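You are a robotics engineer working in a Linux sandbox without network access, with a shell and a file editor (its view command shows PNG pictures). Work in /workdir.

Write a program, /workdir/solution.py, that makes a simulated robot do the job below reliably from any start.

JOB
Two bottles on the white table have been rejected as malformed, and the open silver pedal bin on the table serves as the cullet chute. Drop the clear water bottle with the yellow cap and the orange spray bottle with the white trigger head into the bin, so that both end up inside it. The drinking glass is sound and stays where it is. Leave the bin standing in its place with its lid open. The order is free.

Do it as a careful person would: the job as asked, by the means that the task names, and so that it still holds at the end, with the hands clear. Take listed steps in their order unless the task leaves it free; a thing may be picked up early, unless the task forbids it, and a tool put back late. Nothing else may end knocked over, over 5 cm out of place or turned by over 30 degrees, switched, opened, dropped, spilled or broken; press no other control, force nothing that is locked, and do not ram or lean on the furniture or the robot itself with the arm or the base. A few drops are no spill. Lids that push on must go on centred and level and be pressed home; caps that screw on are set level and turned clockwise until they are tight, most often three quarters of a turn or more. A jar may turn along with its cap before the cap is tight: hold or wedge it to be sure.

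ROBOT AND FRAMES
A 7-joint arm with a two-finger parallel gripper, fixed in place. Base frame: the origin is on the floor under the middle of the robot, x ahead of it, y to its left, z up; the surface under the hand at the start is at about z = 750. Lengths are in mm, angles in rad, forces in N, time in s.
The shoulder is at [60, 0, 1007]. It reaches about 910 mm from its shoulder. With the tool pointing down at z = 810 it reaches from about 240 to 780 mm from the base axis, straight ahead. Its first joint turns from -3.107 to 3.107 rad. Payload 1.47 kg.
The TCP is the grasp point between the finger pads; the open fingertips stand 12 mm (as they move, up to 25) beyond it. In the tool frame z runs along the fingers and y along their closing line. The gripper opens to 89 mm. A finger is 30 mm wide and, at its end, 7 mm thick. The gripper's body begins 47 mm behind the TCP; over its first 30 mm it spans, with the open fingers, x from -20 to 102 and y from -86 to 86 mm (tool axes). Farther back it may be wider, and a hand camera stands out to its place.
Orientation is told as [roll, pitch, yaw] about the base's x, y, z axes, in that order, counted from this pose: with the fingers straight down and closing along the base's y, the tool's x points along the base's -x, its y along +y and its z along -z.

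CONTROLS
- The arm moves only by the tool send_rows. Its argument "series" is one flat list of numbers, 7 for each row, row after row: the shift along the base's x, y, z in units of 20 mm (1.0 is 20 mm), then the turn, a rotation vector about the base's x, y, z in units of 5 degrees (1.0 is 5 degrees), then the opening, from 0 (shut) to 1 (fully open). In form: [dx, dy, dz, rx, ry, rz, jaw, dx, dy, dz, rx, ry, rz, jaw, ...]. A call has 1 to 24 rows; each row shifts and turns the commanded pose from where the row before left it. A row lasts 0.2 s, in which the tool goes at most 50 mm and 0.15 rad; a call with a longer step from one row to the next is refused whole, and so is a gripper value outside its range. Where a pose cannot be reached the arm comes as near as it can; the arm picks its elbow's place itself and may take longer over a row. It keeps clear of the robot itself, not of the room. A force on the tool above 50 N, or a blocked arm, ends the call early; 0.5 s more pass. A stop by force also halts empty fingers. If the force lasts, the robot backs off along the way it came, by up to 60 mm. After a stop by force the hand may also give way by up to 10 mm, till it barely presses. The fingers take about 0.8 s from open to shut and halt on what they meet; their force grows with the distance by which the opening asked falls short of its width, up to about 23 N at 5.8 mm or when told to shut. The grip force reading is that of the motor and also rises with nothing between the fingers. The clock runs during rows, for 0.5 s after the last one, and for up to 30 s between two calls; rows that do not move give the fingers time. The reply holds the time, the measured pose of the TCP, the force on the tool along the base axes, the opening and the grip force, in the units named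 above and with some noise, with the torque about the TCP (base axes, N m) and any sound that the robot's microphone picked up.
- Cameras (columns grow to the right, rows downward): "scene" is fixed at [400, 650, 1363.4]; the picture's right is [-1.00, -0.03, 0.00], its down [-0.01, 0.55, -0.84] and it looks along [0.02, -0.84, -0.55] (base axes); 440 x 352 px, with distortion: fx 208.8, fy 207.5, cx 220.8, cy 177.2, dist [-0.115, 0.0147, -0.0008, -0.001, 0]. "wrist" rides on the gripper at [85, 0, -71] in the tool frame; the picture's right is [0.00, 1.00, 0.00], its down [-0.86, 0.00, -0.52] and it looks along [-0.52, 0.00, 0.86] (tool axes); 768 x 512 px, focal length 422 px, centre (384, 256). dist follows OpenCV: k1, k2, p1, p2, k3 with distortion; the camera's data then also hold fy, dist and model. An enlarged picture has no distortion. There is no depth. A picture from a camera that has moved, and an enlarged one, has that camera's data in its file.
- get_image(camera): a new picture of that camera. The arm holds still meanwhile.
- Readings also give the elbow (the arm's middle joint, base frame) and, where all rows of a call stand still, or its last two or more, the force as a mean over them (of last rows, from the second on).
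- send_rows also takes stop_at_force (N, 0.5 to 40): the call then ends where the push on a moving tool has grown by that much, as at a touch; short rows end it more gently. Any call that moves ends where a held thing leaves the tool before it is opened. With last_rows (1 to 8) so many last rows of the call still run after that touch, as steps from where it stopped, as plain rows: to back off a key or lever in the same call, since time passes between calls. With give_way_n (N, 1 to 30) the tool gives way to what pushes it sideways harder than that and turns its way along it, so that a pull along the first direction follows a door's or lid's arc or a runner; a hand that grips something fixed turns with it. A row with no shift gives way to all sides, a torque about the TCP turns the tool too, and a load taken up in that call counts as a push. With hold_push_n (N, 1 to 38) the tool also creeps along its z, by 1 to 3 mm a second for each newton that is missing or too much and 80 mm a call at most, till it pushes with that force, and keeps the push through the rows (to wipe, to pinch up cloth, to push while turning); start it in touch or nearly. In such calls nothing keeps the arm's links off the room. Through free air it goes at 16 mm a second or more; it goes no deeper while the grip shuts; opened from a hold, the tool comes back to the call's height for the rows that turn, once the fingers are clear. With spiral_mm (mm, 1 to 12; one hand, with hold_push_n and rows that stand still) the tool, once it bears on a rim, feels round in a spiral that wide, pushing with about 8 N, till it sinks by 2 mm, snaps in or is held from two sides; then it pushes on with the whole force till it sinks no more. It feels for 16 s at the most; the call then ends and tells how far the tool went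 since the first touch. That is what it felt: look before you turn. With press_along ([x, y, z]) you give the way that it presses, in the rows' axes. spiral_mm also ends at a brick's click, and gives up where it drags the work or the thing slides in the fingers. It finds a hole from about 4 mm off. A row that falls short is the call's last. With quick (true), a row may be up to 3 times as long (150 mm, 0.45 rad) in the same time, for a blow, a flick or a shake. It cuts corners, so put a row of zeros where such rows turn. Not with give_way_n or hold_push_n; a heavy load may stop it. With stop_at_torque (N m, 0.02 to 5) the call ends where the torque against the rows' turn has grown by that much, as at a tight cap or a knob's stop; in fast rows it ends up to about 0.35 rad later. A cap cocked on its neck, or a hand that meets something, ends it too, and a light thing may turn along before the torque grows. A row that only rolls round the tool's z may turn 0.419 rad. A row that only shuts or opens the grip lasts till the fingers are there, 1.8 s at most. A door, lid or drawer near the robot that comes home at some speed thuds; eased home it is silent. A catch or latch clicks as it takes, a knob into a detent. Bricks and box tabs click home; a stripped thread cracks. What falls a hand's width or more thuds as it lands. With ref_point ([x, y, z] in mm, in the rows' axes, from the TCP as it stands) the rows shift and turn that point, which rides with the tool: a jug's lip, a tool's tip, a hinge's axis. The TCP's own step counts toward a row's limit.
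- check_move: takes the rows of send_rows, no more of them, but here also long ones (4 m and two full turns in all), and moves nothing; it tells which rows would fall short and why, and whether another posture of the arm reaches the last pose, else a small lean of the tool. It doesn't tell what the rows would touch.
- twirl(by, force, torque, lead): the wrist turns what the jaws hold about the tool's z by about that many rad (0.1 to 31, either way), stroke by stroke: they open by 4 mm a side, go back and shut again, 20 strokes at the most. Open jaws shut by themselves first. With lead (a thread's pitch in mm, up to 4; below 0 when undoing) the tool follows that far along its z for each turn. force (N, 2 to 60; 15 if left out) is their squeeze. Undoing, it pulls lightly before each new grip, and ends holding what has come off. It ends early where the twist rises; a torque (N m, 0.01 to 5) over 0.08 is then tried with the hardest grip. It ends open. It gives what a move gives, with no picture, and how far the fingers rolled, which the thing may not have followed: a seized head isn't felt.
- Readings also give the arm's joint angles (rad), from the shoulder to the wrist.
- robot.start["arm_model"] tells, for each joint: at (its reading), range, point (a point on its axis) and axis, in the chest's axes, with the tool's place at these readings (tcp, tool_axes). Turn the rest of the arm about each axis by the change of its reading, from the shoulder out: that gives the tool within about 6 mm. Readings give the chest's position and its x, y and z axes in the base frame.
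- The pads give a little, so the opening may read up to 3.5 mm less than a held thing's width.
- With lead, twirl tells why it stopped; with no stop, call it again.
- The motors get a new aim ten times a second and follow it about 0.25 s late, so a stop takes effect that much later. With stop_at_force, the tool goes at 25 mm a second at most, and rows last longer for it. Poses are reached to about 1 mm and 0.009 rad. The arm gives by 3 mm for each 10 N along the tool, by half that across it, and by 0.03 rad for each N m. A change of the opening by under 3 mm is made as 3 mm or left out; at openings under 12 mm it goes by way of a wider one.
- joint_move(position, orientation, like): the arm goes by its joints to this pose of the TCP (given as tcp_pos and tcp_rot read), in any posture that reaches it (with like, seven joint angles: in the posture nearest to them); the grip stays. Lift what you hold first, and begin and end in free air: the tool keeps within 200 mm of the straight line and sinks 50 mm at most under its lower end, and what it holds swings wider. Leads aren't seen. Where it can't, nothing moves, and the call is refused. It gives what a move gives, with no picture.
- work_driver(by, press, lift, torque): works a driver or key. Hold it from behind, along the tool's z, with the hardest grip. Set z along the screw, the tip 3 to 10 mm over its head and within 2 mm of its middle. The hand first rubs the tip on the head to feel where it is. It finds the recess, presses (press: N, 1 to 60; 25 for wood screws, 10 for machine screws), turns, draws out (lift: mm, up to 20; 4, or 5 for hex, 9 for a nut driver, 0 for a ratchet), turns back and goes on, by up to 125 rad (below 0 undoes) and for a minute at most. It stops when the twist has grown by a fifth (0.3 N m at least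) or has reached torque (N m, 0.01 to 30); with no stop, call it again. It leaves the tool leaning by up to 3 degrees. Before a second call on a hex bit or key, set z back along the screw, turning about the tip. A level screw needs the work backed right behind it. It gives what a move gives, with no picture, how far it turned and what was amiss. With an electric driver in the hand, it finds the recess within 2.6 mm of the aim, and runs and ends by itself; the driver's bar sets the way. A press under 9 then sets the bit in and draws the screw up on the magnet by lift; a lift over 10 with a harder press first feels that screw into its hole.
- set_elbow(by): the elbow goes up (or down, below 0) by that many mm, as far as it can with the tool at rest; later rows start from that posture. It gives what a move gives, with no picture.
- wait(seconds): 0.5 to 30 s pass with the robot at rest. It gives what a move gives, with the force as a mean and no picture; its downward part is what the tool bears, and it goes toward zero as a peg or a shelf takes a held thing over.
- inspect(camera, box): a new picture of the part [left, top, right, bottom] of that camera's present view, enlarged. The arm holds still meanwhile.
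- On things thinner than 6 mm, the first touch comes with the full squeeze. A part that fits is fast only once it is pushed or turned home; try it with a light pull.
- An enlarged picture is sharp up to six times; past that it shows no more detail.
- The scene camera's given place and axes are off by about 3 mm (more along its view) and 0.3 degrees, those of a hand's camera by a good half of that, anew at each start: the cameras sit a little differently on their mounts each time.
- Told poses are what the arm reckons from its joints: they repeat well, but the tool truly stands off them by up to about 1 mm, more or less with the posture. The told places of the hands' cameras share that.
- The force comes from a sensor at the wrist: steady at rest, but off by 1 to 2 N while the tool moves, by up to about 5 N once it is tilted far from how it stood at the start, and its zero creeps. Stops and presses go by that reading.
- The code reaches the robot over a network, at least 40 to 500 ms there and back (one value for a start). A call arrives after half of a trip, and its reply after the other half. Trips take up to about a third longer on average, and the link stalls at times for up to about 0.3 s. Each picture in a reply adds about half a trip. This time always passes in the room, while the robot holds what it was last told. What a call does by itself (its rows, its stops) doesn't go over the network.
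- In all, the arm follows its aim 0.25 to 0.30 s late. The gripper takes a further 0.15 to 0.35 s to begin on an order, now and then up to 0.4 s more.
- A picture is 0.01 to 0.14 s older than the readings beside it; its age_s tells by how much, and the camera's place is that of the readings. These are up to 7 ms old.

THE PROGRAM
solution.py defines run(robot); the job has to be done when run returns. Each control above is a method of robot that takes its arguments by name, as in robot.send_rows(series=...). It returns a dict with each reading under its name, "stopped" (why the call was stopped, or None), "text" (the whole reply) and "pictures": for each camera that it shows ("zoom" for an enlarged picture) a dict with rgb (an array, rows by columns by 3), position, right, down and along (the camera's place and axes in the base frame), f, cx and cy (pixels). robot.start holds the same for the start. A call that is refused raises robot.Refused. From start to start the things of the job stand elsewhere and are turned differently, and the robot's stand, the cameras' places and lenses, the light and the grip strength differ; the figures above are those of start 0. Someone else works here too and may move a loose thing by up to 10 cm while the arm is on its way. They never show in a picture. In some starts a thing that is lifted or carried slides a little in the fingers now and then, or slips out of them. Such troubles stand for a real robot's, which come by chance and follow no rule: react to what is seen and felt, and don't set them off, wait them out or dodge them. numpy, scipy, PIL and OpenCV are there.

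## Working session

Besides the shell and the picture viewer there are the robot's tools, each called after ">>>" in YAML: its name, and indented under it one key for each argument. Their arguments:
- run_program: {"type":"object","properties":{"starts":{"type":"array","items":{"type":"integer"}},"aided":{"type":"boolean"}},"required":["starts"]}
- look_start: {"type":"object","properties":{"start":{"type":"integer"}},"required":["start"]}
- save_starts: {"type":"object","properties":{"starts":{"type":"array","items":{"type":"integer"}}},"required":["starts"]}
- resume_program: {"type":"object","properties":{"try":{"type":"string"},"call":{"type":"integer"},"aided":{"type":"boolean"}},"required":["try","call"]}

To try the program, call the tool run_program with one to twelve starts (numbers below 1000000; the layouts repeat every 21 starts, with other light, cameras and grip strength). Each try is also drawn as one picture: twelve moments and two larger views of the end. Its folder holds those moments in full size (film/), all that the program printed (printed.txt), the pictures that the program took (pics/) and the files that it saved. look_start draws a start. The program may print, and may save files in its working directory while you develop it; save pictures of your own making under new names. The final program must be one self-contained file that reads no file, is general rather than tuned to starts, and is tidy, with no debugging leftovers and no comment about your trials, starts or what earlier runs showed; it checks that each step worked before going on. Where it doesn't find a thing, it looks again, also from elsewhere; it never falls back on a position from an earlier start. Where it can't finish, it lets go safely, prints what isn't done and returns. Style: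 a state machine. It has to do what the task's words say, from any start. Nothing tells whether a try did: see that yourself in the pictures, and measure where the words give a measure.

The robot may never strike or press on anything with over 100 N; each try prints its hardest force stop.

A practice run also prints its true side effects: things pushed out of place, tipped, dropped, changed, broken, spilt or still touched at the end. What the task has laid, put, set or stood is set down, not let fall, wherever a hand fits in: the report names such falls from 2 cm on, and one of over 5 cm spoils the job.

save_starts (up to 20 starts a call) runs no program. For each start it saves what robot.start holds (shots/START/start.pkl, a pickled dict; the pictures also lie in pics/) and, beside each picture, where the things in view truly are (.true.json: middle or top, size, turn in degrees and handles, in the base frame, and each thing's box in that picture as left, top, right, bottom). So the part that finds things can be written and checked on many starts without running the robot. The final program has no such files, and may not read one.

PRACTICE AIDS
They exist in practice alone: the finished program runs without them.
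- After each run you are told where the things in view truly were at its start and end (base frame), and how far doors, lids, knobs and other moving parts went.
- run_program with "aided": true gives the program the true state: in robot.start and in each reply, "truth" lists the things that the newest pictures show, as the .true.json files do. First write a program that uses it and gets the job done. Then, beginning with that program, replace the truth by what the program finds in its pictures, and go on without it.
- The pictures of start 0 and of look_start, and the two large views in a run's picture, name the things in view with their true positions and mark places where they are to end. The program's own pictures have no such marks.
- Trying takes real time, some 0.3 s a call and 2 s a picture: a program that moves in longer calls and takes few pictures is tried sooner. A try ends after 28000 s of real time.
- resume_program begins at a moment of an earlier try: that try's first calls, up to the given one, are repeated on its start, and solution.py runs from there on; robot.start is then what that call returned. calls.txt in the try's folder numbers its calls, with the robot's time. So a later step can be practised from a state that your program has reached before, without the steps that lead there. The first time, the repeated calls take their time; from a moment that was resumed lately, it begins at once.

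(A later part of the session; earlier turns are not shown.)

```bash
cd /workdir && cat dev/mk.sh && wc -l dev/p1.py dev/p2.py dev/p3.py && cat dev/p1.py
```

```text
cd /workdir/dev; cat p1.py p2.py p3.py tr.py > ../solution.py; [ -n "$1" ] && cat $1 >> ../solution.py; python3 -m py_compile ../solution.py
  776 dev/p1.py
  351 dev/p2.py
  430 dev/p3.py
 1557 total
"""Drops the water bottle and the spray bottle into the open pedal bin.

The things are found by fitting their shapes to the pictures. The arm's ways are
planned with a model made of balls, round the bin and its upright lid. A state
machine (class Job, at the end) does the steps and checks each of them.
Lengths are in mm and angles in rad.
"""
from dataclasses import dataclass, field, replace
from enum import Enum, auto
from itertools import product

import cv2
import numpy as np
from scipy import ndimage
from scipy.optimize import minimize
from scipy.sparse import coo_matrix
from scipy.sparse.csgraph import dijkstra
from scipy.spatial import cKDTree
from scipy.spatial.transform import Rotation

# ------------------------------------------------------------------ geometry

UP = np.array([0.0, 0.0, 1.0])
TOOL_DOWN = np.diag([-1.0, 1.0, -1.0])
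TABLE_Z = 750.0


def heading(angle):
    angle = np.asarray(angle, float)
    return np.stack([np.cos(angle), np.sin(angle), np.zeros_like(angle)], -1)


def about_z(angle):
    c, s = np.cos(angle), np.sin(angle)
    return np.array([[c, -s, 0.0], [s, c, 0.0], [0.0, 0.0, 1.0]])


def tool_axes(azimuth, lean):
    """The hand's camera is on the azimuth's side, and the fingers lean that way."""
    c, s = np.cos(lean), np.sin(lean)
    return about_z(azimuth) @ np.array([[c, 0.0, s], [0.0, -1.0, 0.0], [s, 0.0, -c]])


def full_turn(count):
    return np.linspace(0, 2 * np.pi, count, endpoint=False)


def length(vectors):
    return np.linalg.norm(vectors, axis=-1)


def outside(*excess):
    """Signed distance to a box, from how far a point is beyond each pair of faces."""
    beyond = np.sqrt(sum(np.maximum(e, 0) ** 2 for e in excess))
    return beyond + np.minimum(np.maximum.reduce(excess), 0)


def ramp(values, low, high):
    return np.clip((values - low) / (high - low), 0, 1)


def moved_balls(balls, origin, axes):
    return np.column_stack([balls[:, :3] @ axes.T + origin, balls[:, 3]])


def block(xs, ys, zs):
    return np.array([[x, y, z] for x in xs for y in ys for z in zs], float)


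def slab(side_view, thickness):
    return np.array([[x, y * thickness, z] for x, z in side_view for y in (-0.5, 0.5)])


def rings(*sections, count=16):
    """Points on level circles, each given as (radius, height)."""
    return np.vstack([radius * heading(full_turn(count)) + z * UP for radius, z in sections])


def ovals(*sections):
    """Points on level, squarish ovals, each given as (half length, half width, height)."""
    circle = heading(full_turn(20))
    oval = np.sign(circle) * np.abs(circle) ** 0.8
    return np.vstack([oval * [x, y, 0] + z * UP for x, y, z in sections])


# -------------------------------------------------------------------- things

class Part:
    """A convex part of a bottle, and how much of the bottle's colour it shows."""

    def __init__(self, corners, shade, anchor=None):
        self.corners, self.shade = corners, shade
        self.anchor = corners.mean(0) if anchor is None else anchor     # sets what hides what


@dataclass(frozen=True, eq=False)
class Kind:
    """A bottle's shape: z runs up from its base and x toward the nozzle, if it has one."""
    name: str
    colour: str
    mark: float         # the height of the coloured part by which it is spotted
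    balance: float      # the height of its centre of mass
    parts: list
    plain: np.ndarray   # the part that shows by its outline only
    balls: np.ndarray


def label(side, shade):
    bend = np.array([[-32, 15], [-17, 24], [0, 26], [17, 24], [32, 15]])
    return [Part(np.array([[x, side * y, z] for x, y in (a, b) for z in (10, 58)]), shade,
                 np.array([(a - b)[1] / 50, side * (b - a)[0] / 50, 34]))
            for a, b in zip(bend, bend[1:])]


WATER = Kind(
    "water bottle", "yellow", mark=209, balance=95,
    parts=[Part(rings((15.2, 201), (15.2, 216)), 1), Part(rings((14, 186), (14, 201)), 0)],
    plain=rings((30, 2), (32, 12), (32, 140), (26, 168), (14, 192)),
    balls=np.array([[0, 0, 24, 36], [0, 0, 55, 34], [0, 0, 85, 34], [0, 0, 115, 34],
                    [0, 0, 145, 33], [0, 0, 175, 24], [0, 0, 202, 20]], float))
SPRAY = Kind(
    "spray bottle", "orange", mark=75, balance=72,
    parts=[Part(ovals((38, 23, 0), (41, 26, 18), (41, 26, 75)), 1, 34 * UP),
           Part(ovals((41, 26, 75), (34, 22, 94), (21, 17, 119), (13, 13, 137)), 1),
           Part(rings((13.5, 137), (13, 192)), 1),
           Part(rings((16, 163), (16, 180)), 1),
           Part(block((45, 58), (-8, 8), (204, 220)), 1),
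           Part(slab([(33, 196), (45, 180), (43, 157), (39, 157)], 12), 1),
           Part(slab([(45, 223), (45, 199), (-20, 193), (-37, 193), (-30, 223)], 25), 0),
           Part(slab([(-20, 193), (-37, 193), (-39, 180)], 25), 0),
           *label(-1, 0), *label(1, 0.8)],
    plain=slab([(45, 223), (45, 199), (-39, 180), (-30, 223)], 24),
    balls=np.array(
        [[x, 0, z, 30] for x in (-16, 16) for z in (22, 50, 78)]
        + [[-9, 0, 108, 26], [9, 0, 108, 26], [0, 0, 140, 18], [0, 0, 170, 20], [-20, 0, 198, 26],
           [5, 0, 208, 21], [30, 0, 208, 21], [49, 0, 212, 14], [39, 0, 180, 13],
           [40, 0, 160, 12]], float))


@dataclass(eq=False)
class Bottle:
    kind: Kind
    origin: np.ndarray
    axes: np.ndarray

    @property
    def standing(self):
        return self.axes[2, 2] > 0.9

    @property
    def middle(self):
        return self.at([0, 0, 105])

    @property
    def mark(self):
        return self.at([0, 0, self.kind.mark])

    @property
    def balls(self):
        return moved_balls(self.kind.balls, self.origin, self.axes)

    def at(self, points):
        return np.asarray(points, float) @ self.axes.T + self.origin

    def shift_from(self, other):
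        return length(self.balls - other.balls).max()

    def turned(self, turn, shift=0.0):
        return placed(self.kind, self.mark + shift,
                      Rotation.from_rotvec(turn).as_matrix() @ self.axes)

    def resting(self):
        """Raised or lowered until it touches the table."""
        corners = self.at(np.vstack([self.kind.plain, *(part.corners for part in self.kind.parts)]))
        return replace(self, origin=self.origin + (TABLE_Z - corners[:, 2].min()) * UP)


def placed(kind, mark, axes):
    return Bottle(kind, mark - kind.mark * axes[:, 2], axes)


@dataclass(eq=False)
class Bin:
    """The pedal bin: its foot's middle, and the direction in which its hinge lies."""
    foot: np.ndarray
    hinge: float

    INNER, OUTER, HEIGHT, FLOOR = 116.0, 125.0, 345.0, 24.0
    LID_HEIGHT, LID_TILT = 474.0, 0.07
    BODY = rings((131, 0), (131, HEIGHT))
    LID = (rings((125, 134), (125, 145), (100, 154), (60, 161), (0, 163), count=60)
           @ [[LID_TILT, 0, 1], [0, 1, 0], [1, 0, 0]] + LID_HEIGHT * UP)
    TAB = block((144, 152), (-36, 36), (598, 615))
    PEDAL = block((-170, -120), (-48, 48), (32, 39))

    @property
    def mouth(self):
        return self.foot + self.HEIGHT * UP

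    def rim(self, radius):
        return self.mouth + rings((radius, 0), count=120)

    def at(self, points):
        return points @ about_z(-self.hinge) + self.foot

    def distance(self, points, hollow):
        x, y, z = np.moveaxis((points - self.foot) @ about_z(self.hinge), -1, 0)
        radius, side, rise = np.hypot(x, y), np.abs(y), z - self.LID_HEIGHT
        wall = radius - self.OUTER
        if hollow:
            wall = np.maximum(wall, self.INNER - 2 - radius)
        depth = x - self.LID_TILT * rise
        body = outside(wall, z - self.HEIGHT - 2)
        lid = outside(np.abs(depth - 147) - 15, np.hypot(y, rise) - self.OUTER)
        tab = outside(np.abs(depth - 140) - 8, side - 38, np.abs(rise) - 146)
        hinge = outside(np.abs(x - 128) - 18, side - 38, np.abs(z - 340) - 22)
        pedal = outside(np.abs(x + 145) - 28, side - 50, z - 38)
        return np.minimum.reduce([body, lid, tab, hinge, pedal])


@dataclass(eq=False)
class Table:
    """The table's top, as a map of how far each place is from its edge."""
    insets: np.ndarray

    REACH, CELL = 1100.0, 10.0

    def inset(self, points):
        cells = (points[:, 1::-1].T + self.REACH) / self.CELL
        return ndimage.map_coordinates(self.insets, cells, order=1)


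@dataclass(eq=False)
class Glass:
    """The drinking glass, by the middle of its rim."""
    mouth: np.ndarray

    RADIUS, HEIGHT = 39.0, 92.0

    @property
    def balls(self):
        centres = self.mouth + rings(*[(self.RADIUS - 13, -z) for z in (12, 42, 72)], count=8)
        return np.column_stack([centres, np.full(len(centres), 20)])


# ----------------------------------------------------------------------- arm

class Arm:
    """Kinematics for many postures at once. Frames 0 to 6 are the links, 7 is the tool."""
    OFFSETS = np.array([[0, 0, 0], [0, 0, 0], [0, -293, 0], [52.5, 0, 0], [77.5, -342.5, 0],
                        [0, 0, 0], [76, 97, 0]], float)
    TWISTS = Rotation.from_euler(
        "x", [[0], [-90], [90], [90], [90], [90], [-90]], degrees=True).as_matrix()
    SIGNS = np.array([1.0, 1, 1, -1, 1, 1, 1])
    ZEROS = np.array([0, 0, 0, np.pi, 0, 0, 0])
    TOOL_LENGTH = 149.8
    FULL_OPENING = 89.0
    EYE = np.array([85.0, 0.0, -71.0])
    SIGHT = 0.44    # the lean at which what lies under the camera shows just over the fingertips
    # Frame, place in it and radius.
    LINK_BALLS = np.array([
        [1, 0, -60, 75, 54], [1, 0, -120, 70, 54], [1, 0, -160, 10, 56],
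        [2, 0, 0, -70, 54], [2, 0, 0, -5, 56], [2, 52, -10, 0, 56],
        [3, 0, 0, 70, 50], [3, 39, -35, 65, 50], [3, 78, -65, 55, 50], [3, 78, -60, 0, 54],
        [3, 78, -110, 0, 50], [3, 78, -160, 0, 48],
        [4, 0, 0, -135, 47], [4, 0, 25, -95, 47], [4, 0, 55, -50, 46], [4, 0, 68, 0, 47],
        [5, 0, 0, 0, 48], [5, 38, 0, 0, 48], [5, 76, 0, 0, 50], [5, 38, 35, 0, 44],
        [5, 76, 45, 0, 43]], float)
    HAND_BALLS = np.array([
        [0, 0, -165, 44], [0, -55, -165, 16], [0, -18, -125, 42], [0, 18, -125, 42],
        [0, -20, -84, 41], [0, 20, -84, 41], [0, -38, -60, 22], [0, 38, -60, 22],
        [-45, 0, -90, 22], [-45, 0, -108, 22], [55, 0, -110, 14], [72, 0, -97, 12],
        [92, 0, -80, 23]], float)

    def __init__(self, start):
        model = start["arm_model"]
        self.shoulder = np.add(start["chest position"], model["point"][0])
        self.low, self.high = np.array(model["range"], float).T + [[0.12], [-0.12]]
        self.low[[3, 5]] = 0.66, -1.3
        self.high[[3, 5]] = 2.75, 2.55

    def frames(self, postures):
        angles = np.atleast_2d(postures) * self.SIGNS + self.ZEROS
        turns = np.zeros(angles.shape + (3, 3))
        turns[..., 0, 0] = turns[..., 1, 1] = np.cos(angles)
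        turns[..., 1, 0] = np.sin(angles)
        turns[..., 0, 1] = -turns[..., 1, 0]
        turns[..., 2, 2] = 1
        axes, place = np.tile(np.eye(3), (len(angles), 1, 1)), self.shoulder
        places, all_axes = [], []
        for joint in range(7):
            place = place + axes @ self.OFFSETS[joint]
            axes = axes @ self.TWISTS[joint] @ turns[:, joint]
            places.append(place)
            all_axes.append(axes)
        places.append(place + self.TOOL_LENGTH * axes[:, :, 2])
        return np.stack(places, 1), np.stack(all_axes + [axes], 1)

    def tool(self, postures):
        places, axes = self.frames(postures)
        return places[:, 7], axes[:, 7]

    def azimuth(self, points):
        offset = np.asarray(points) - self.shoulder
        return np.arctan2(offset[..., 1], offset[..., 0])

    def jacobian(self, places, axes):
        spin = axes[:, :7, :, 2] * self.SIGNS[:, None]
        shift = np.cross(spin, (places[:, 7:] - places[:, :7]) / 300)
        return np.concatenate([shift, spin], 2).transpose(0, 2, 1)

    def corrected(self, postures, jacobian, error, pull=0.0):
        """One damped step toward no error; the pull acts as far as the task leaves it free."""
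        pull = np.broadcast_to(pull, postures.shape)
        back = jacobian.transpose(0, 2, 1)
        rest = error[..., None] - jacobian @ pull[..., None]
        damped = jacobian @ back + 2e-4 * np.eye(error.shape[1])
        step = pull + (back @ np.linalg.solve(damped, rest))[..., 0]
        step *= 0.35 / np.maximum(np.abs(step).max(1, keepdims=True), 0.35)
        return np.clip(postures + step, self.low, self.high)

    def solve(self, points, axes, seeds, rounds=8, settling=0):
        """Postures near the seeds for these tool poses, and which of them get there."""
        postures = seeds = np.atleast_2d(seeds)
        for done in range(rounds):
            places, frames = self.frames(postures)
            turn = Rotation.from_matrix(axes @ frames[:, 7].transpose(0, 2, 1)).as_rotvec()
            error = np.hstack([(points - places[:, 7]) / 300, turn])
            pull = (seeds - postures) * [0, 0, 0.5, 0, 0.25, 0, 0] * (done < settling)
            postures = self.corrected(postures, self.jacobian(places, frames), error, pull)
        return postures, length(error) < 0.004

    def reach(self, points, axes, swivel=0.0):
        """Postures with the elbow up, or swivelled aside, for these tool poses."""
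        seeds = np.tile([0.0, 0.15, 0.0, 1.6, 0.0, 0.0, 0.0], (len(points), 1))
        toward = self.azimuth(points - 250 * axes[:, :, 2])
        seeds[:, 0], seeds[:, 2] = toward + swivel, -swivel
        outward = (axes[:, :, 2] * heading(toward)).sum(1)
        seeds[:, 5] = 1.4 - np.arctan2(outward, -axes[:, 2, 2])
        wanted = np.einsum("nij,ni->nj", self.tool(seeds)[1], axes[:, :, 1])
        seeds[:, 6] = np.arctan2(-wanted[:, 0], wanted[:, 1])
        return self.solve(points, axes, np.clip(seeds, self.low, self.high), 22, 15)

    def levelled(self, postures, up):
        """The nearest postures in which the tool's direction `up` points upward."""
        for _ in range(8):
            places, frames = self.frames(postures)
            error = np.cross(frames[:, 7] @ up, UP)[:, :2]
            postures = self.corrected(postures, self.jacobian(places, frames)[:, 3:5], error)
        return postures

    def strain(self, postures):
        """How awkward postures are: twisted, near a joint's end or nearly singular."""
        room = np.minimum(postures - self.low, self.high - postures)
        weakest = np.linalg.svd(self.jacobian(*self.frames(postures)), compute_uv=False)[:, -1]
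        return (postures ** 2 @ [0, 0, 0.2, 0, 0.15, 0, 0.04]
                + 3 * np.maximum(0.3 - room, 0).sum(1) + 12 * np.maximum(0.2 - weakest, 0))

    def hand_balls(self, opening):
        half, ahead = opening / 2, 13 * (1 - (opening / self.FULL_OPENING) ** 2)
        finger = np.array(
            [[x, half + 5, ahead + z, 12] for x in (-7, 7) for z in (3, -14)]
            + [[0, half + 14, ahead - 34, 19], [0, 44 + 0.74 * half, -38 - half / 2, 15]])
< truncated lines 370-471 >
...t fell here would leave the table, hit a thing or get too far."""
        inset, flat = self.table.inset(points), points[:, :2]
        nearest = length(flat[:, None] - self.things[:, :2]).min(1, initial=np.inf)
        chance = (0.5 * ramp(inset, 230, 40) + 0.5 * ramp(inset, 50, 0)
                  + 0.25 * ramp(nearest, 320, 80) + 0.3 * ramp(length(flat), 650, 900))
        return chance * ramp(length(flat - self.bin.foot[:2]), 70, 120)


def crowding(clearance):
    return (np.maximum(COMFORT - clearance, 0) / (COMFORT - MARGIN)) ** 2


def make_grasp(bottle, point, axes, width, lean, cost):
    balls = moved_balls(bottle.balls, -point @ axes, axes.T)
    return Grasp(point, axes, Hold(balls, width, lean, bottle.standing), cost)


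def carried_along(grasp, bottle, moved, cost=0.0):
    """The grasp as it would be if it moved with the bottle."""
    turn = moved.axes @ bottle.axes.T
    return Grasp(moved.origin + turn @ (grasp.point - bottle.origin), turn @ grasp.axes,
                 grasp.hold, grasp.cost + cost)


def standing_grasps(bottle):
    """By the cap, or by the sides of the spray head and clear of the trigger."""
    grasps = []
    for lean in np.radians([0, 15, 30, 45, 60, 72, 84]):
        if bottle.kind is WATER:
            width, spots = 31, [(0, [0, 0, 207])]
            turns = [(angle, 0) for angle in full_turn(24)]
        else:
            ahead = np.interp(lean, [0.5, 0.8, 1.3], [0, 11, 20])
            width, spots = 24, [(0, [-2, 0, 212]), (np.pi, [ahead, 0, 212])]
            # Jaws that come askew turn the head into line as they shut.
            turns = [(angle, 5 * abs(angle)) for angle in np.radians([0, -15, 15, -30, 30])]
        for side, spot in spots:
            grasp = make_grasp(bottle, bottle.at(spot), bottle.axes @ tool_axes(side, lean), width,
                               lean, 2 * max(lean - 0.9, 0) + spot[0] / 40)
            grasps += [carried_along(grasp, bottle, bottle.turned([0, 0, angle]), cost)
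                       for angle, cost in turns]
    return grasps


def fallen_grasps(bottle):
    """By the body. The end on the camera's side is the upper one over the bin."""
    grasps = []
    for head_first in (False, True):
        frame = bottle.axes * ([1, -1, -1] if head_first else 1)
        side = np.arctan2(-frame[2, 1], -frame[2, 0])
        width, back, heights = 63, 4, (100, 125, 70)
        if bottle.kind is SPRAY:
            quarters = round(side / (np.pi / 2))
            side, heights = quarters * np.pi / 2, (64, 48)
            width, back = (82, 2) if quarters % 2 else (52, 12)
        if width == 82 and not head_first:
            continue    # the spray head would not pass between the open jaws
        for height in heights:
            for slant in np.radians([0, -15, 15, -30, 30, -43, 43]):
                point = bottle.at([0, 0, height]) - (back + 6 * abs(slant)) * frame @ heading(side)
                lean = np.pi / 2 + slant
                overhang = (bottle.kind.balance - height) * (1 if head_first else -1)
                grasp = make_grasp(bottle, point, frame @ tool_axes(side, lean), width,
                                   np.clip(1.35, lean - 0.5, lean),
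                                   3 * abs(slant) + abs(overhang) / 20)
                if grasp.hold.clears_hand():
                    grasps.append(replace(grasp, hold=grasp.hold.sagging(overhang)))
    return [carried_along(grasp, bottle, bottle.turned(roll * bottle.axes[:, 2]), 6 * abs(roll))
            for grasp in grasps for roll in (0, -0.14, 0.14, -0.28, 0.28)]


def rim_grasps(glass):
    """By the wall, with one finger inside."""
    grasps = []
    for azimuth, lean, side in product(full_turn(16), (0, 0.3, 0.6, 0.9), (-1, 1)):
        axes = tool_axes(azimuth, lean)
        pads = glass.mouth + about_z(azimuth) @ [8 * lean, side * (Glass.RADIUS - 2), -6]
        grasps.append(Grasp(pads - 15 * axes[:, 2], axes, None, 2 * lean))
    return grasps


@dataclass(eq=False)
class Pick:
    grasp: Grasp
    hover: np.ndarray
    before: np.ndarray
    lifted: np.ndarray
    cost: float


def plan_picks(space, grasps, swivels=SWIVELS, margin=MARGIN):
    """The ways to come to these grasps and to lift. The space holds the other things only."""
    arm = space.arm
    grasps = [grasp for grasp in grasps for _ in swivels]
    points, axes = np.array([g.point for g in grasps]), np.array([g.axes for g in grasps])
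    at, good = arm.reach(points, axes, np.resize(swivels, len(grasps)))
    cost = np.array([g.cost for g in grasps]) + arm.strain(at)
    room = space.clearance(at)

    def follow(postures, start, end):
        nonlocal good, room
        for share in (0.25, 0.5, 0.75, 1.0):
            onward, reached = arm.solve(start + share * (end - start), axes, postures)
            good = good & reached & (np.abs(onward - postures).max(1) < 0.45)
            room = np.minimum(room, space.clearance(onward))
            postures = onward
        return postures

    standoffs = points - STANDOFF * axes[:, :, 2]
    before = follow(at, points, standoffs)
    inward = -heading(arm.azimuth(points))
    hover = follow(before, standoffs, standoffs + 80 * UP + 25 * inward)
    lifted = follow(at, points, points + LIFT * UP)
    cost += 0.5 * (arm.strain(before) + arm.strain(lifted)) + 2 * crowding(room)
    return [Pick(grasps[i], hover[i], before[i], lifted[i], cost[i])
            for i in np.flatnonzero(good & (room > margin))]


@dataclass(eq=False)
class Drop:
    way: np.ndarray     # postures from over the rim straight down to where the hand opens
    cost: float


def plan_drops(space, hold, contents):
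    """The ways to lower a held bottle into the bin: deep, by the wall and beside the contents."""
    arm, pail = space.arm, space.bin
    points, axes, cost = [], [], []
    for azimuth in arm.azimuth(pail.foot) + np.radians(np.arange(-120, 121, 20)):
        frame = tool_axes(azimuth, hold.lean)
        balls = moved_balls(hold.balls, 0, frame)
        lowest, highest = (balls[:, :3] - balls[:, 3:]).min(0), (balls[:, :3] + balls[:, 3:]).max(0)
        hand = moved_balls(Arm.HAND_BALLS, -35 * UP, frame)
        underside = np.r_[(lowest + highest)[:2] / 2, min(lowest[2], *(hand[:, 2] - hand[:, 3]))]
        for side in heading(full_turn(10)):
            for offset in (62, 54, 46, 38) if hold.hanging else (30, 15, 0):
                point = pail.mouth + offset * side + 32 * UP - underside
                flat = (balls[:, :3] + point)[:, :2]
                if (length(flat - pail.foot[:2]) + balls[:, 3]).max() < Bin.INNER - 3 - MARGIN:
                    points.append(point)
                    axes.append(frame)
                    cost.append(landing_cost(flat, balls[:, 3], contents) - offset / 60)
                    break
    points, axes, cost = (np.repeat(v, len(SWIVELS), 0) for v in (points, axes, cost))
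    postures, good = arm.reach(points, axes, np.resize(SWIVELS, len(points)))
    inside = replace(space, hold=hold, opening=hold.release_opening, into_bin=True,
                     floor=TABLE_Z + Bin.FLOOR - 10, things=np.vstack([space.things, contents]))
    good[good] = inside.clearance(postures[good]) > MARGIN + 4
    points, axes, cost, postures = points[good], axes[good], cost[good], postures[good]
    if not len(points):
        return []
    bare = replace(inside, hold=None)
    room = bare.clearance(postures)
    levels, costs = [postures], [2 * crowding(room) + arm.strain(postures)]
    going = np.ones(len(points), bool)
    for depth in range(30, 361, 30):
        lower, reached = arm.solve(points - depth * UP, axes, levels[-1])
        going &= reached & (np.abs(lower - levels[-1]).max(1) < 0.4)
        going[going] = inside.clearance(lower[going]) > MARGIN
        room = np.minimum(room, bare.clearance(lower))
        fall = (360 - depth) / 80 + max(90 - depth, 0) / 20
        levels.append(lower)
        costs.append(np.where(going, costs[0] + 2 * crowding(room) + fall, np.inf))
    levels, costs = np.stack(levels, 1), np.stack(costs[1:], 1) + cost[:, None]
    return [Drop(levels[i, :costs[i].argmin() + 2], costs[i].min())
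            for i in np.flatnonzero(np.isfinite(costs.min(1)))]


def landing_cost(centres, radii, contents):
    """Grows with the height of what lies under or close beside a falling bottle."""
    if not len(contents):
        return 0.0
    gap = (length(contents[:, None, :2] - centres) - radii).min(1)
    return (np.clip(1 - gap / 70, 0, 1.3) * (contents[:, 2] - TABLE_Z + 60)).max() / 35


def plan_route(space, start, goal):
    """Postures that lead from start to goal with the joints moving evenly, and their cost."""
    arm, rng = space.arm, np.random.default_rng(0)
    up = space.hold.up if space.hold and space.hold.hanging else None
    need = min(MARGIN + 6, space.clearance([start, goal]).min() - 2)

    def leg_costs(starts, ends):
        spans = length(ends - starts)
        counts = np.ceil(spans / 0.05).astype(int) + 1
        leg = np.repeat(np.arange(len(spans)), counts)
        first = np.cumsum(counts) - counts
        share = (np.arange(len(leg)) - first[leg] + 0.5) / counts[leg]
        postures = starts[leg] + share[:, None] * (ends - starts)[leg]
        room = space.clearance(postures)
        rate = np.where(room > need, 1 + 6 * crowding(room), np.inf)
        if space.hold:
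            points, axes = arm.tool(postures)
            rate += CAUTION * space.hazard(points)
            if up is not None:
                tilt = np.arccos(np.clip(axes[:, 2] @ up, -1, 1))
                rate += np.where(tilt < 0.12, 10 * tilt, np.inf)
        return (HALT + spans) * np.add.reduceat(rate, first) / counts

    def best_through(kept, samples):
        samples = np.clip(samples, arm.low, arm.high)
        if up is not None:
            samples = arm.levelled(samples, up)
        nodes = np.vstack([start, goal, *kept, samples[space.clearance(samples) > need]])
        near = cKDTree(nodes).query(nodes, min(9, len(nodes)))[1]
        chain = [0, *range(2, 2 + len(kept)), 1]
        pairs = {(min(i, j), max(i, j)) for i, row in enumerate(near) for j in row if i != j}
        pairs |= {(i, j) for i in chain for j in chain if i < j}
        a, b = np.array(sorted(pairs)).T
        costs = leg_costs(nodes[a], nodes[b])
        free = np.isfinite(costs)
        graph = coo_matrix((costs[free], (a[free], b[free])), (len(nodes),) * 2)
        total, onward = dijkstra(graph.tocsr(), False, 1, return_predecessors=True)
        way = [0]
        while onward[way[-1]] >= 0:
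            way.append(onward[way[-1]])
        return nodes[way], total[0]

    def scattered(way, count, spread):
        at = rng.random(count) * (len(way) - 1)
        on_way = np.column_stack([np.interp(at, range(len(way)), joint) for joint in way.T])
        return on_way + rng.normal(size=(count, 7)) * spread * rng.random((count, 1))

    way = np.array([start, goal])
    cost = leg_costs(way[:1], way[1:])[0]
    if cost < 0.2 + 1.3 * (HALT + length(goal - start)):
        return way, cost
    for count, spread in ((120, 0.4), (350, 0.7), (800, 1.0)):
        samples = scattered(np.array([start, goal]), count, spread)
        drawn_in = rng.random((count, 1)) ** 2 * [0, 1, 1, 1, 1, 1, 0]
        way, cost = best_through([], samples + drawn_in * ([0, -0.55, 0, 1.3, 0, 1.5, 0] - samples))
        if np.isfinite(cost):
            break
    else:
        return None, np.inf
    for spread in (0.35, 0.2, 0.1):
        way, cost = best_through(way[1:-1], scattered(way, 70, spread))
    return way, cost


def plan_carry(space, hold, start, drops):
    """The best of the drops that a route leads to: (cost, route, drop), or None."""
    loaded = replace(space, hold=hold, opening=hold.width)
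    ranked = sorted(drops, key=lambda drop: drop.cost + 0.5 * length(drop.way[0] - start))
    tried, found = [], []
    for drop in ranked:
        if len(tried) == 4 or len(found) == 2:
            break
        if all(length(drop.way[0] - other) > 0.7 for other in tried):
            tried.append(drop.way[0])
            route, cost = plan_route(loaded, start, drop.way[0])
            if route is not None:
                found.append((drop.cost + 0.25 * cost, route, drop))
    return min(found, key=lambda plan: plan[0], default=None)


@dataclass(eq=False)
class Plan:
    bottle: Bottle
    pick: Pick
    route: np.ndarray
    drop: Drop


def plan_bottle(space, bottle, contents, failed):
    """The best way to bring a bottle into the bin, or None. Grasps that failed count for less."""
    if bottle.standing:
        picks = plan_picks(space, standing_grasps(bottle))
    else:
        picks = plan_picks(space, fallen_grasps(bottle), (*SWIVELS, -1.6, 1.6), margin=4.0)
    drops, ranked = {}, []
    for pick in picks:
        hold = pick.grasp.hold
        if hold not in drops:
            drops[hold] = plan_drops(space, hold, contents)
        if drops[hold]:
            onward = min(d.cost + 0.5 * length(d.way[0] - pick.lifted) for d in drops[hold])
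            doubt = 2 * sum(pick.grasp.resembles(grasp) for grasp in failed)
            ranked.append((pick.cost + onward + doubt, replace(pick, cost=pick.cost + doubt)))
    tried, plans = [], []
    for _, pick in sorted(ranked, key=lambda pair: pair[0]):
        if len(tried) == 5 or len(plans) == 3:
            break
        if all(length(pick.lifted - other) > 0.4 for other in tried):
            tried.append(pick.lifted)
            carry = plan_carry(space, pick.grasp.hold, pick.lifted, drops[pick.grasp.hold])
            if carry:
                plans.append((pick.cost + carry[0], Plan(bottle, pick, *carry[1:])))
    return min(plans, key=lambda pair: pair[0], default=(0, None))[1]


def plan_views(space, start, target, eyes, count):
    """Up to count postures, well apart, with the camera at one of the eyes and on the target."""
    arm = space.arm
    choices = [(eye, turn, swivel) for eye in eyes for turn in (0, -0.5, 0.5, -1, 1)
               for swivel in SWIVELS]
    eyes, turns, swivels = (np.array(column) for column in zip(*choices))
    azimuths, sights = arm.azimuth(target) + turns, target - eyes
    leans = Arm.SIGHT + np.arctan2((sights * heading(azimuths)).sum(1), -sights[:, 2])
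    axes = np.array([tool_axes(*angles) for angles in zip(azimuths, leans)])
    postures, good = arm.reach(eyes - axes @ Arm.EYE, axes, swivels)
    room = space.clearance(postures)
    costs = np.where(good & (room > MARGIN + 6),
                     arm.strain(postures) + 2 * crowding(room) + np.abs(turns), np.inf)
    chosen = []
    while len(chosen) < count and np.isfinite(costs).any():
        best = np.argmin(costs + 0.7 * length(postures - start))
        start, apart = postures[best], length((eyes - eyes[best])[:, :2])
        chosen.append(start)
        costs += np.where(apart < 20, np.inf, 6 * (1 - apart / (apart.max() + 1)))
    return chosen
```

```bash
cd /workdir && cat dev/p2.py
```

```text
# -------------------------------------------------------------------- vision

GRID = 2.5              # the step of a search over the table
FINGER_DEPTH = 95.0     # how far the fingers are ahead of the camera
WINDOW_PIXEL = 1.6      # the size of a pixel, at the bottle, when its pose is fitted


def pick_up(image, pixels):
    """The image's values at a table of pixels, and zero beyond its border."""
    return cv2.remap(image, pixels.astype(np.float32), None, cv2.INTER_LINEAR)


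def white_of(pictures):
    """The colour that the white table has in a camera's pictures."""
    pixels = np.vstack([np.asarray(p["rgb"])[::4, ::4].reshape(-1, 3) for p in pictures])
    palest = pixels.min(1) >= np.percentile(pixels.min(1), 88)
    return np.median(pixels[palest], 0).astype(np.float32)


def camera_offset(pictures):
    """How far the camera sits to the right of the fingers' middle, from their mirror line."""
    lower_halves = [np.asarray(p["rgb"], np.float32)[round(p["cy"]):].mean(2) for p in pictures]
    slopes = [np.gradient(np.log(cv2.GaussianBlur(half, (0, 0), 1.5) + 10), axis=1)
              for half in lower_halves]
    steady = np.median(slopes, 0)
    shift = max(range(-50, 51), key=lambda by: -(steady * np.roll(steady[:, ::-1], by, 1)).sum())
    middle = (steady.shape[1] + shift) / 2
    return (pictures[0]["cx"] - middle) * FINGER_DEPTH / pictures[0]["f"]


@dataclass(eq=False)
class Camera:
    position: np.ndarray
    axes: np.ndarray
    focal: float
    centre: np.ndarray
    shape: tuple

    def depth(self, points):
        return np.maximum((points - self.position) @ self.axes[:, 2], 10)

    def pixels(self, points):
        across = (points - self.position) @ self.axes[:, :2]
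        return self.centre + self.focal * across / self.depth(points)[..., None]

    def sample(self, image, points):
        return pick_up(image, self.pixels(points))

    def outline(self, solid):
        """Pixels spread evenly round a convex solid."""
        corners = cv2.convexHull(self.pixels(solid).astype(np.float32))[:, 0]
        corners = np.vstack([corners, corners[0]])
        way = np.r_[0, np.cumsum(length(np.diff(corners, axis=0)))]
        return np.column_stack([np.interp(np.linspace(0, way[-1], 90), way, c) for c in corners.T])

    def draw(self, solids):
        """Convex solids, as (corners, shade), painted one over the other."""
        canvas = np.zeros((3 * self.shape[0], 3 * self.shape[1]), np.uint8)
        for corners, shade in solids:
            hull = cv2.convexHull(np.rint(3 * self.pixels(corners) + 1).astype(np.int32))
            cv2.fillConvexPoly(canvas, hull, 255 * shade)
        return cv2.resize(canvas, self.shape[::-1], interpolation=cv2.INTER_AREA) / np.float32(255)

    def beside(self, *solids):
        """A mask of what these convex solids leave free."""
        ahead = [solid[self.depth(solid) > 10] for solid in solids]
        return 1 - self.draw([(solid, 1) for solid in ahead if len(solid)])


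class View:
    """A picture of the hand's camera, sorted into colours, darkness, thin lines and edges."""

    def __init__(self, picture, white, hand, offset=0.0):
        rgb = cv2.GaussianBlur(np.asarray(picture["rgb"], np.float32), (0, 0), 0.7) / white
        self.camera = Camera(
            picture["position"] + offset * np.asarray(picture["right"]),
            np.column_stack([picture["right"], picture["down"], picture["along"]]),
            picture["f"], np.array([picture["cx"], picture["cy"]]) - 0.5, rgb.shape[:2])
        self.clear = self.camera.beside(*hand)
        red, green, blue = np.moveaxis(rgb, -1, 0)
        vivid = (red - blue) / (red + 0.03)
        glowing = ramp(vivid + 0.2 * ramp(red, 0.6, 1), 0.56, 0.68)
        yellowness = (green ** 2 - blue ** 2) / np.maximum(red ** 2 - blue ** 2, 1e-4)
        warm = ramp(vivid, 0.3, 0.5) * ramp(red, 0.1, 0.16)
        by_red = cv2.dilate(warm * (yellowness < 0.06), np.ones((5, 5), np.uint8))
        self.colours = {
            "orange": warm * ramp(yellowness - 0.09 * glowing, 0.44, 0.36) * (1 - by_red),
            "deep orange": warm * (yellowness < 0.28),
            "yellow": warm * glowing * ramp(yellowness, 0.47, 0.53),
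            "white": ramp(blue, 0.35, 0.45) * ramp(np.abs(vivid), 0.28, 0.2)}
        self.grey = rgb.mean(2)
        self.dark = ramp(self.grey, 0.3, 0.12)
        light = np.log(self.grey + 0.1)
        self.lines = ramp(
            cv2.morphologyEx(light, cv2.MORPH_BLACKHAT, np.ones((7, 7), np.uint8)), 0.03, 0.15)
        light = cv2.GaussianBlur(light, (0, 0), 1.2)
        self.slopes = np.dstack(np.gradient(light)[::-1]) * self.clear[..., None]

    def edges_along(self, curve, slack=0, weight=1):
        """The share of a curve in the picture that has an edge along it, within some pixels."""
        runs = np.gradient(curve, axis=0)
        runs /= length(runs)[:, None] + 1e-9
        beside = curve + np.arange(-slack, slack + 1)[:, None, None] * runs[:, ::-1] * [1, -1]
        slopes = pick_up(self.slopes, beside)
        power = (slopes ** 2).sum(2).mean(0)
        along = (power - 4 * ((slopes * runs).sum(2) ** 2).mean(0)) / (power + 0.012 ** 2)
        return (np.maximum(along, -0.2) * weight).mean()

    def past(self, pail):
        """A mask of what neither the hand nor the top of the bin hides."""
        padded_lid = np.vstack([Bin.LID + [depth, 0, 0] for depth in (-8, 8)])
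        return self.clear * self.camera.beside(pail.at(padded_lid), pail.rim(Bin.OUTER + 3))

    def into(self, pail):
        """A mask of what shows through the bin's opening."""
        return (self.clear * self.camera.beside(pail.at(Bin.LID))
                * (1 - self.camera.beside(pail.rim(Bin.INNER - 6))))


class Window:
    """The part of a view in which a bottle's colour is compared with its shape."""

    def __init__(self, view, bottle, pail):
        self.view, camera = view, view.camera
        spot, radius = (bottle.mark, 48) if bottle.kind is WATER else (bottle.middle, 165)
        size, zoom = int(2 * radius / WINDOW_PIXEL), camera.depth(spot) / camera.focal / WINDOW_PIXEL
        centre = size / 2 - zoom * (camera.pixels(spot) - camera.centre)
        self.camera = replace(camera, focal=zoom * camera.focal, centre=centre, shape=(size, size))
        pixels = camera.centre + (np.dstack(np.meshgrid(*[range(size)] * 2)) - centre) / zoom
        self.clear = pick_up(view.past(pail), pixels)
        self.seen = pick_up(view.colours[bottle.kind.colour], pixels)
        # A patch that runs out of the window is some larger thing of the same colour.
        patches = cv2.connectedComponents((self.seen > 0.1).astype(np.uint8))[1]
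        at_border = np.r_[patches[[0, -1]].ravel(), patches[:, [0, -1]].ravel()]
        self.clear *= ~np.isin(patches, at_border[at_border > 0])
        self.seen *= self.clear


def overlap(bottle, windows, credit=0.0):
    """How well the bottle's coloured parts and the colour seen cover each other: up to 1.

    The credit, in pixels, counts as covered; it decides where little of the bottle is in view.
    """
    solids = [(bottle.at(part.corners), part.shade) for part in bottle.kind.parts]
    anchors = bottle.at([part.anchor for part in bottle.kind.parts])
    both, either = credit, max(credit, 40.0)
    for window in windows:
        far_to_near = np.argsort(-length(anchors - window.camera.position))
        drawn = window.camera.draw([solids[i] for i in far_to_near]) * window.clear
        both += np.minimum(drawn, window.seen).sum()
        either += np.maximum(drawn, window.seen).sum()
    return both / either


def likeness(bottle, windows):
    plain = bottle.at(bottle.kind.plain)
    edges = [w.view.edges_along(w.view.camera.outline(plain), 2) for w in windows]
    return overlap(bottle, windows) + 0.15 * sum(edges) / max(len(edges), 1)


def climb(score, count, step):
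    """The numbers near zero that give the highest score."""
    simplex = np.vstack([np.zeros(count), step * np.eye(count)])
    return minimize(lambda numbers: -score(numbers), simplex[0], method="Nelder-Mead", options={
        "initial_simplex": simplex, "xatol": 0.3, "fatol": 1e-3, "maxfev": 40 * count}).x


def fitted(bottle, windows, step=3.0, aslant=False):
    """The pose near the bottle's that fits best: slid over the table, or also tilted."""
    def moved(steps):
        x, y, yaw, roll, pitch = np.pad(steps, (0, 5 - len(steps)))
        pose = bottle.turned(np.array([roll, pitch, yaw]) / 60, [x, y, 0])
        return pose.resting() if aslant else pose
    count = 5 if aslant else 2 if bottle.kind is WATER and bottle.standing else 3
    return moved(climb(lambda steps: likeness(moved(steps), windows), count, step))


def windows_on(bottle, views, pail):
    windows = [Window(view, bottle, pail) for view in views]
    return [window for window in windows if window.clear.mean() > 0.1]


def bottle_moved(view, bottle, pail):
    """Whether a view speaks against the bottle's being where it was found."""
    windows = windows_on(bottle, [view], pail)
    if overlap(bottle, windows, credit=250.0) > 0.6:
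        return False
    nearest = fitted(bottle, windows)
    DBG['m']=overlap(nearest, windows),nearest.shift_from(bottle)
    return overlap(nearest, windows) < 0.45 or nearest.shift_from(bottle) > 12


def level_grid(middle, reach, height, step=GRID):
    steps = np.arange(-reach, reach + 1, step)
    x, y = np.meshgrid(middle[0] + steps, middle[1] + steps)
    return np.dstack([x, y, np.full_like(x, height)])


def best_spots(views, images, grid, pattern, needed=-np.inf, count=1):
    """Up to count places on the grid where the images show rings of (inner, outer, weight)."""
    radius = length(level_grid([0, 0], GRID * np.ceil(pattern[-1][1] / GRID), 0))
    kernel = 0
    for inner, outer, weight in pattern:
        ring = (radius >= inner) & (radius <= outer)
        kernel = kernel + weight * ring / ring.sum()
    votes = cv2.filter2D(
        sum(view.camera.sample(image, grid) for view, image in zip(views, images)), -1, kernel)
    spots = []
    while len(spots) < count and votes.max() > needed:
        spots.append(grid.reshape(-1, 3)[votes.argmax()])
        votes[length(grid - spots[-1]) < 130] = -np.inf
    return spots


def table_grid(height):
    return level_grid([0, 0], Table.REACH, TABLE_Z + height)


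def best_pose(kind, spot, standing, windows):
    """The pose that fits best of those in which a bottle may stand, or lie, at this spot."""
    if kind is WATER:
        turns = [(0, 0, 0)] if standing else [(0, 90, yaw) for yaw in range(0, 360, 2)]
    else:
        rolls, tilts = ((0,), (0,)) if standing else (range(0, 360, 90), (90, 60))
        turns = list(product(rolls, tilts, range(0, 360, 20)))
    aslant = kind is SPRAY and not standing
    guesses = [placed(kind, spot + along * axes[:, 2], axes)
               for axes in Rotation.from_euler("zyz", turns, degrees=True).as_matrix()
               for along in ((-22, 0, 22) if aslant else (0,))]
    for kept, step in ((4, 8.0), (1, 4.0)):
        guesses.sort(key=lambda guess: -likeness(guess, windows))
        guesses = [fitted(guess, windows, step, aslant) for guess in guesses[:kept]]
    return guesses[0]


def find_bottle(kind, views, pail):
    """The bottle on the table, standing or fallen, or None. Other things may share its colour."""
    images = [view.colours[kind.colour] * view.past(pail) for view in views]
    # It takes the votes of two views to tell how high the cap is.
    pattern, needed = (((0, 13, 1), (26, 38, -2)), 1.2) if kind is WATER else (((0, 32, 1),), 0.6)
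    best, bottle = 0.55, None
    DBG['b']=[]
    for standing, height in ((True, kind.mark), (False, 32)):
        for spot in best_spots(views, images, table_grid(height), pattern, needed, 3):
            windows = windows_on(placed(kind, spot, np.eye(3)), views, pail)
            pose = best_pose(kind, spot, standing, windows)
            score = overlap(pose, windows)
            DBG['b'].append((standing,round(float(score),2)))
            if score > 0.75:
                return pose
            if score > best:
                best, bottle = score, pose
    return bottle


def rim_support(views, pail):
    """How much of this bin's rim the views show, counted in full circles."""
    rim, inside = pail.rim(Bin.INNER + 1), pail.rim(Bin.INNER - 7)[None]
    return sum(view.edges_along(view.camera.pixels(rim), 0, view.camera.sample(view.dark, inside))
               for view in views)


def fitted_rim(views, pail):
    def shifted(steps):
        return Bin(pail.foot + [*steps, 0], pail.hinge)
    return shifted(climb(lambda steps: rim_support(views, shifted(steps)), 2, 2.0))


def likeliest_rim(views, grid, count=1):
    mouths = best_spots(views, [(2 * view.dark - 1) * view.clear for view in views], grid,
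                        ((0, 100, 0.4), (100, 114, 0.6), (118, 132, -1)), count=count)
    return max((fitted_rim(views, Bin(mouth - Bin.HEIGHT * UP, 0.0)) for mouth in mouths),
               key=lambda pail: rim_support(views, pail))


def bin_moved(view, pail):
    """Whether a view shows the rim somewhere else than where it was found."""
    seen = likeliest_rim([view], level_grid(pail.foot, 260, pail.mouth[2]))
    return (length(seen.foot - pail.foot) > 12
            and rim_support([view], seen) > rim_support([view], fitted_rim([view], pail)) + 0.25)


def find_bin(views):
    """The bin, by its black opening in a bright rim and by its lid and pedal; or None."""
    pail = likeliest_rim(views, table_grid(Bin.HEIGHT), 4)
    if rim_support(views, pail) < 0.5:
        return None
    hinges = full_turn(240)
    fit = np.zeros(len(hinges))
    for view in views:
        beside_body = view.camera.beside(pail.at(Bin.BODY))
        for i, hinge in enumerate(hinges):
            lid, tab, pedal = (view.camera.outline(Bin(pail.foot, hinge).at(solid))
                               for solid in (Bin.LID, Bin.TAB, Bin.PEDAL))
            fit[i] += (view.edges_along(lid, 2) + 0.4 * view.edges_along(tab, 2)
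                       + 0.4 * view.edges_along(pedal, 1, pick_up(beside_body, pedal[None])))
    hinge = hinges[fit.argmax()]
    rival = fit[np.cos(hinges - hinge) < 0.95].max()
    return Bin(pail.foot, hinge) if fit.max() > 1.3 * rival + 0.15 else None


def find_table(views, pail):
    """The white surface on which the bin stands, with the things that lie on it."""
    grid = level_grid([0, 0], Table.REACH, TABLE_Z, Table.CELL)
    votes = sum(view.camera.sample((view.colours["white"] - 0.4) * view.past(pail)
                                   * view.camera.beside(pail.at(Bin.BODY)), grid) for view in views)
    under_bin = length(grid - pail.foot) < Bin.OUTER
    patches = ndimage.label(ndimage.binary_opening((votes > 0) | under_bin, iterations=2))[0]
    top = ndimage.binary_closing(patches == patches[under_bin].max(), np.ones((25, 25)))
    return Table(Table.CELL * ndimage.distance_transform_edt(ndimage.binary_fill_holes(top)))


def find_glass(views):
    """The glass, by the thin dark line of its rim; or None."""
    rims = best_spots(views, [view.lines * view.clear for view in views], table_grid(Glass.HEIGHT),
                      ((24, 33, -0.7), (37, 40.5, 1), (45, 56, -1)), needed=0.5)
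    return Glass(rims[0]) if rims else None


def seen_inside(kind, views, pail):
    """Whether the bottle's colour shows in the bin, where shade turns the cap light orange."""
    colour, least = ("yellow", 50) if kind is WATER else ("deep orange", 200)
    DBG['a']=[int(((view.colours[colour] * view.into(pail)) > 0.5).sum()) for view in views]
    return any((view.colours[colour] * view.into(pail) > 0.5).sum() > least for view in views)


def find_top(kind, views, pail):
    """The cap or head of a bottle in the bin, at the height where two views agree; or None."""
    tops = [(view.colours["yellow"] if kind is WATER else ramp(view.grey, 0.35, 0.45))
            * view.into(pail) for view in views]
    best, top = 0.3, None
    for height in np.arange(Bin.FLOOR + 20, Bin.HEIGHT + 90, 6) if len(views) > 1 else ():
        grid = level_grid(pail.foot, Bin.INNER, TABLE_Z + height)
        seen = [view.camera.sample(image, grid) for view, image in zip(views, tops)]
        agreed = np.min(seen, 0)
        score = agreed.sum() / (np.max(seen, 0).sum() + 20)
        if score > best:
            best, top = score, np.average(grid.reshape(-1, 3), 0, agreed.ravel())
    return top


def balls_in_bin(kind, top, pail):
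    """Balls for a bottle whose foot is on the bin's floor, across from its top if it leans."""
    floor, outward = pail.foot + Bin.FLOOR * UP, (top - pail.foot) * [1, 1, 0]
    slant = np.sqrt(max(205 ** 2 - (top - floor)[2] ** 2, 0))
    foot = floor + 30 * UP + outward * (1 - slant / (length(outward) + 20))
    radii = [36, 36, 34, 32, 28, 22 if kind is WATER else 48]
    return np.column_stack([np.linspace(foot, top - 10 * UP, len(radii)), radii])

DBG={}
```

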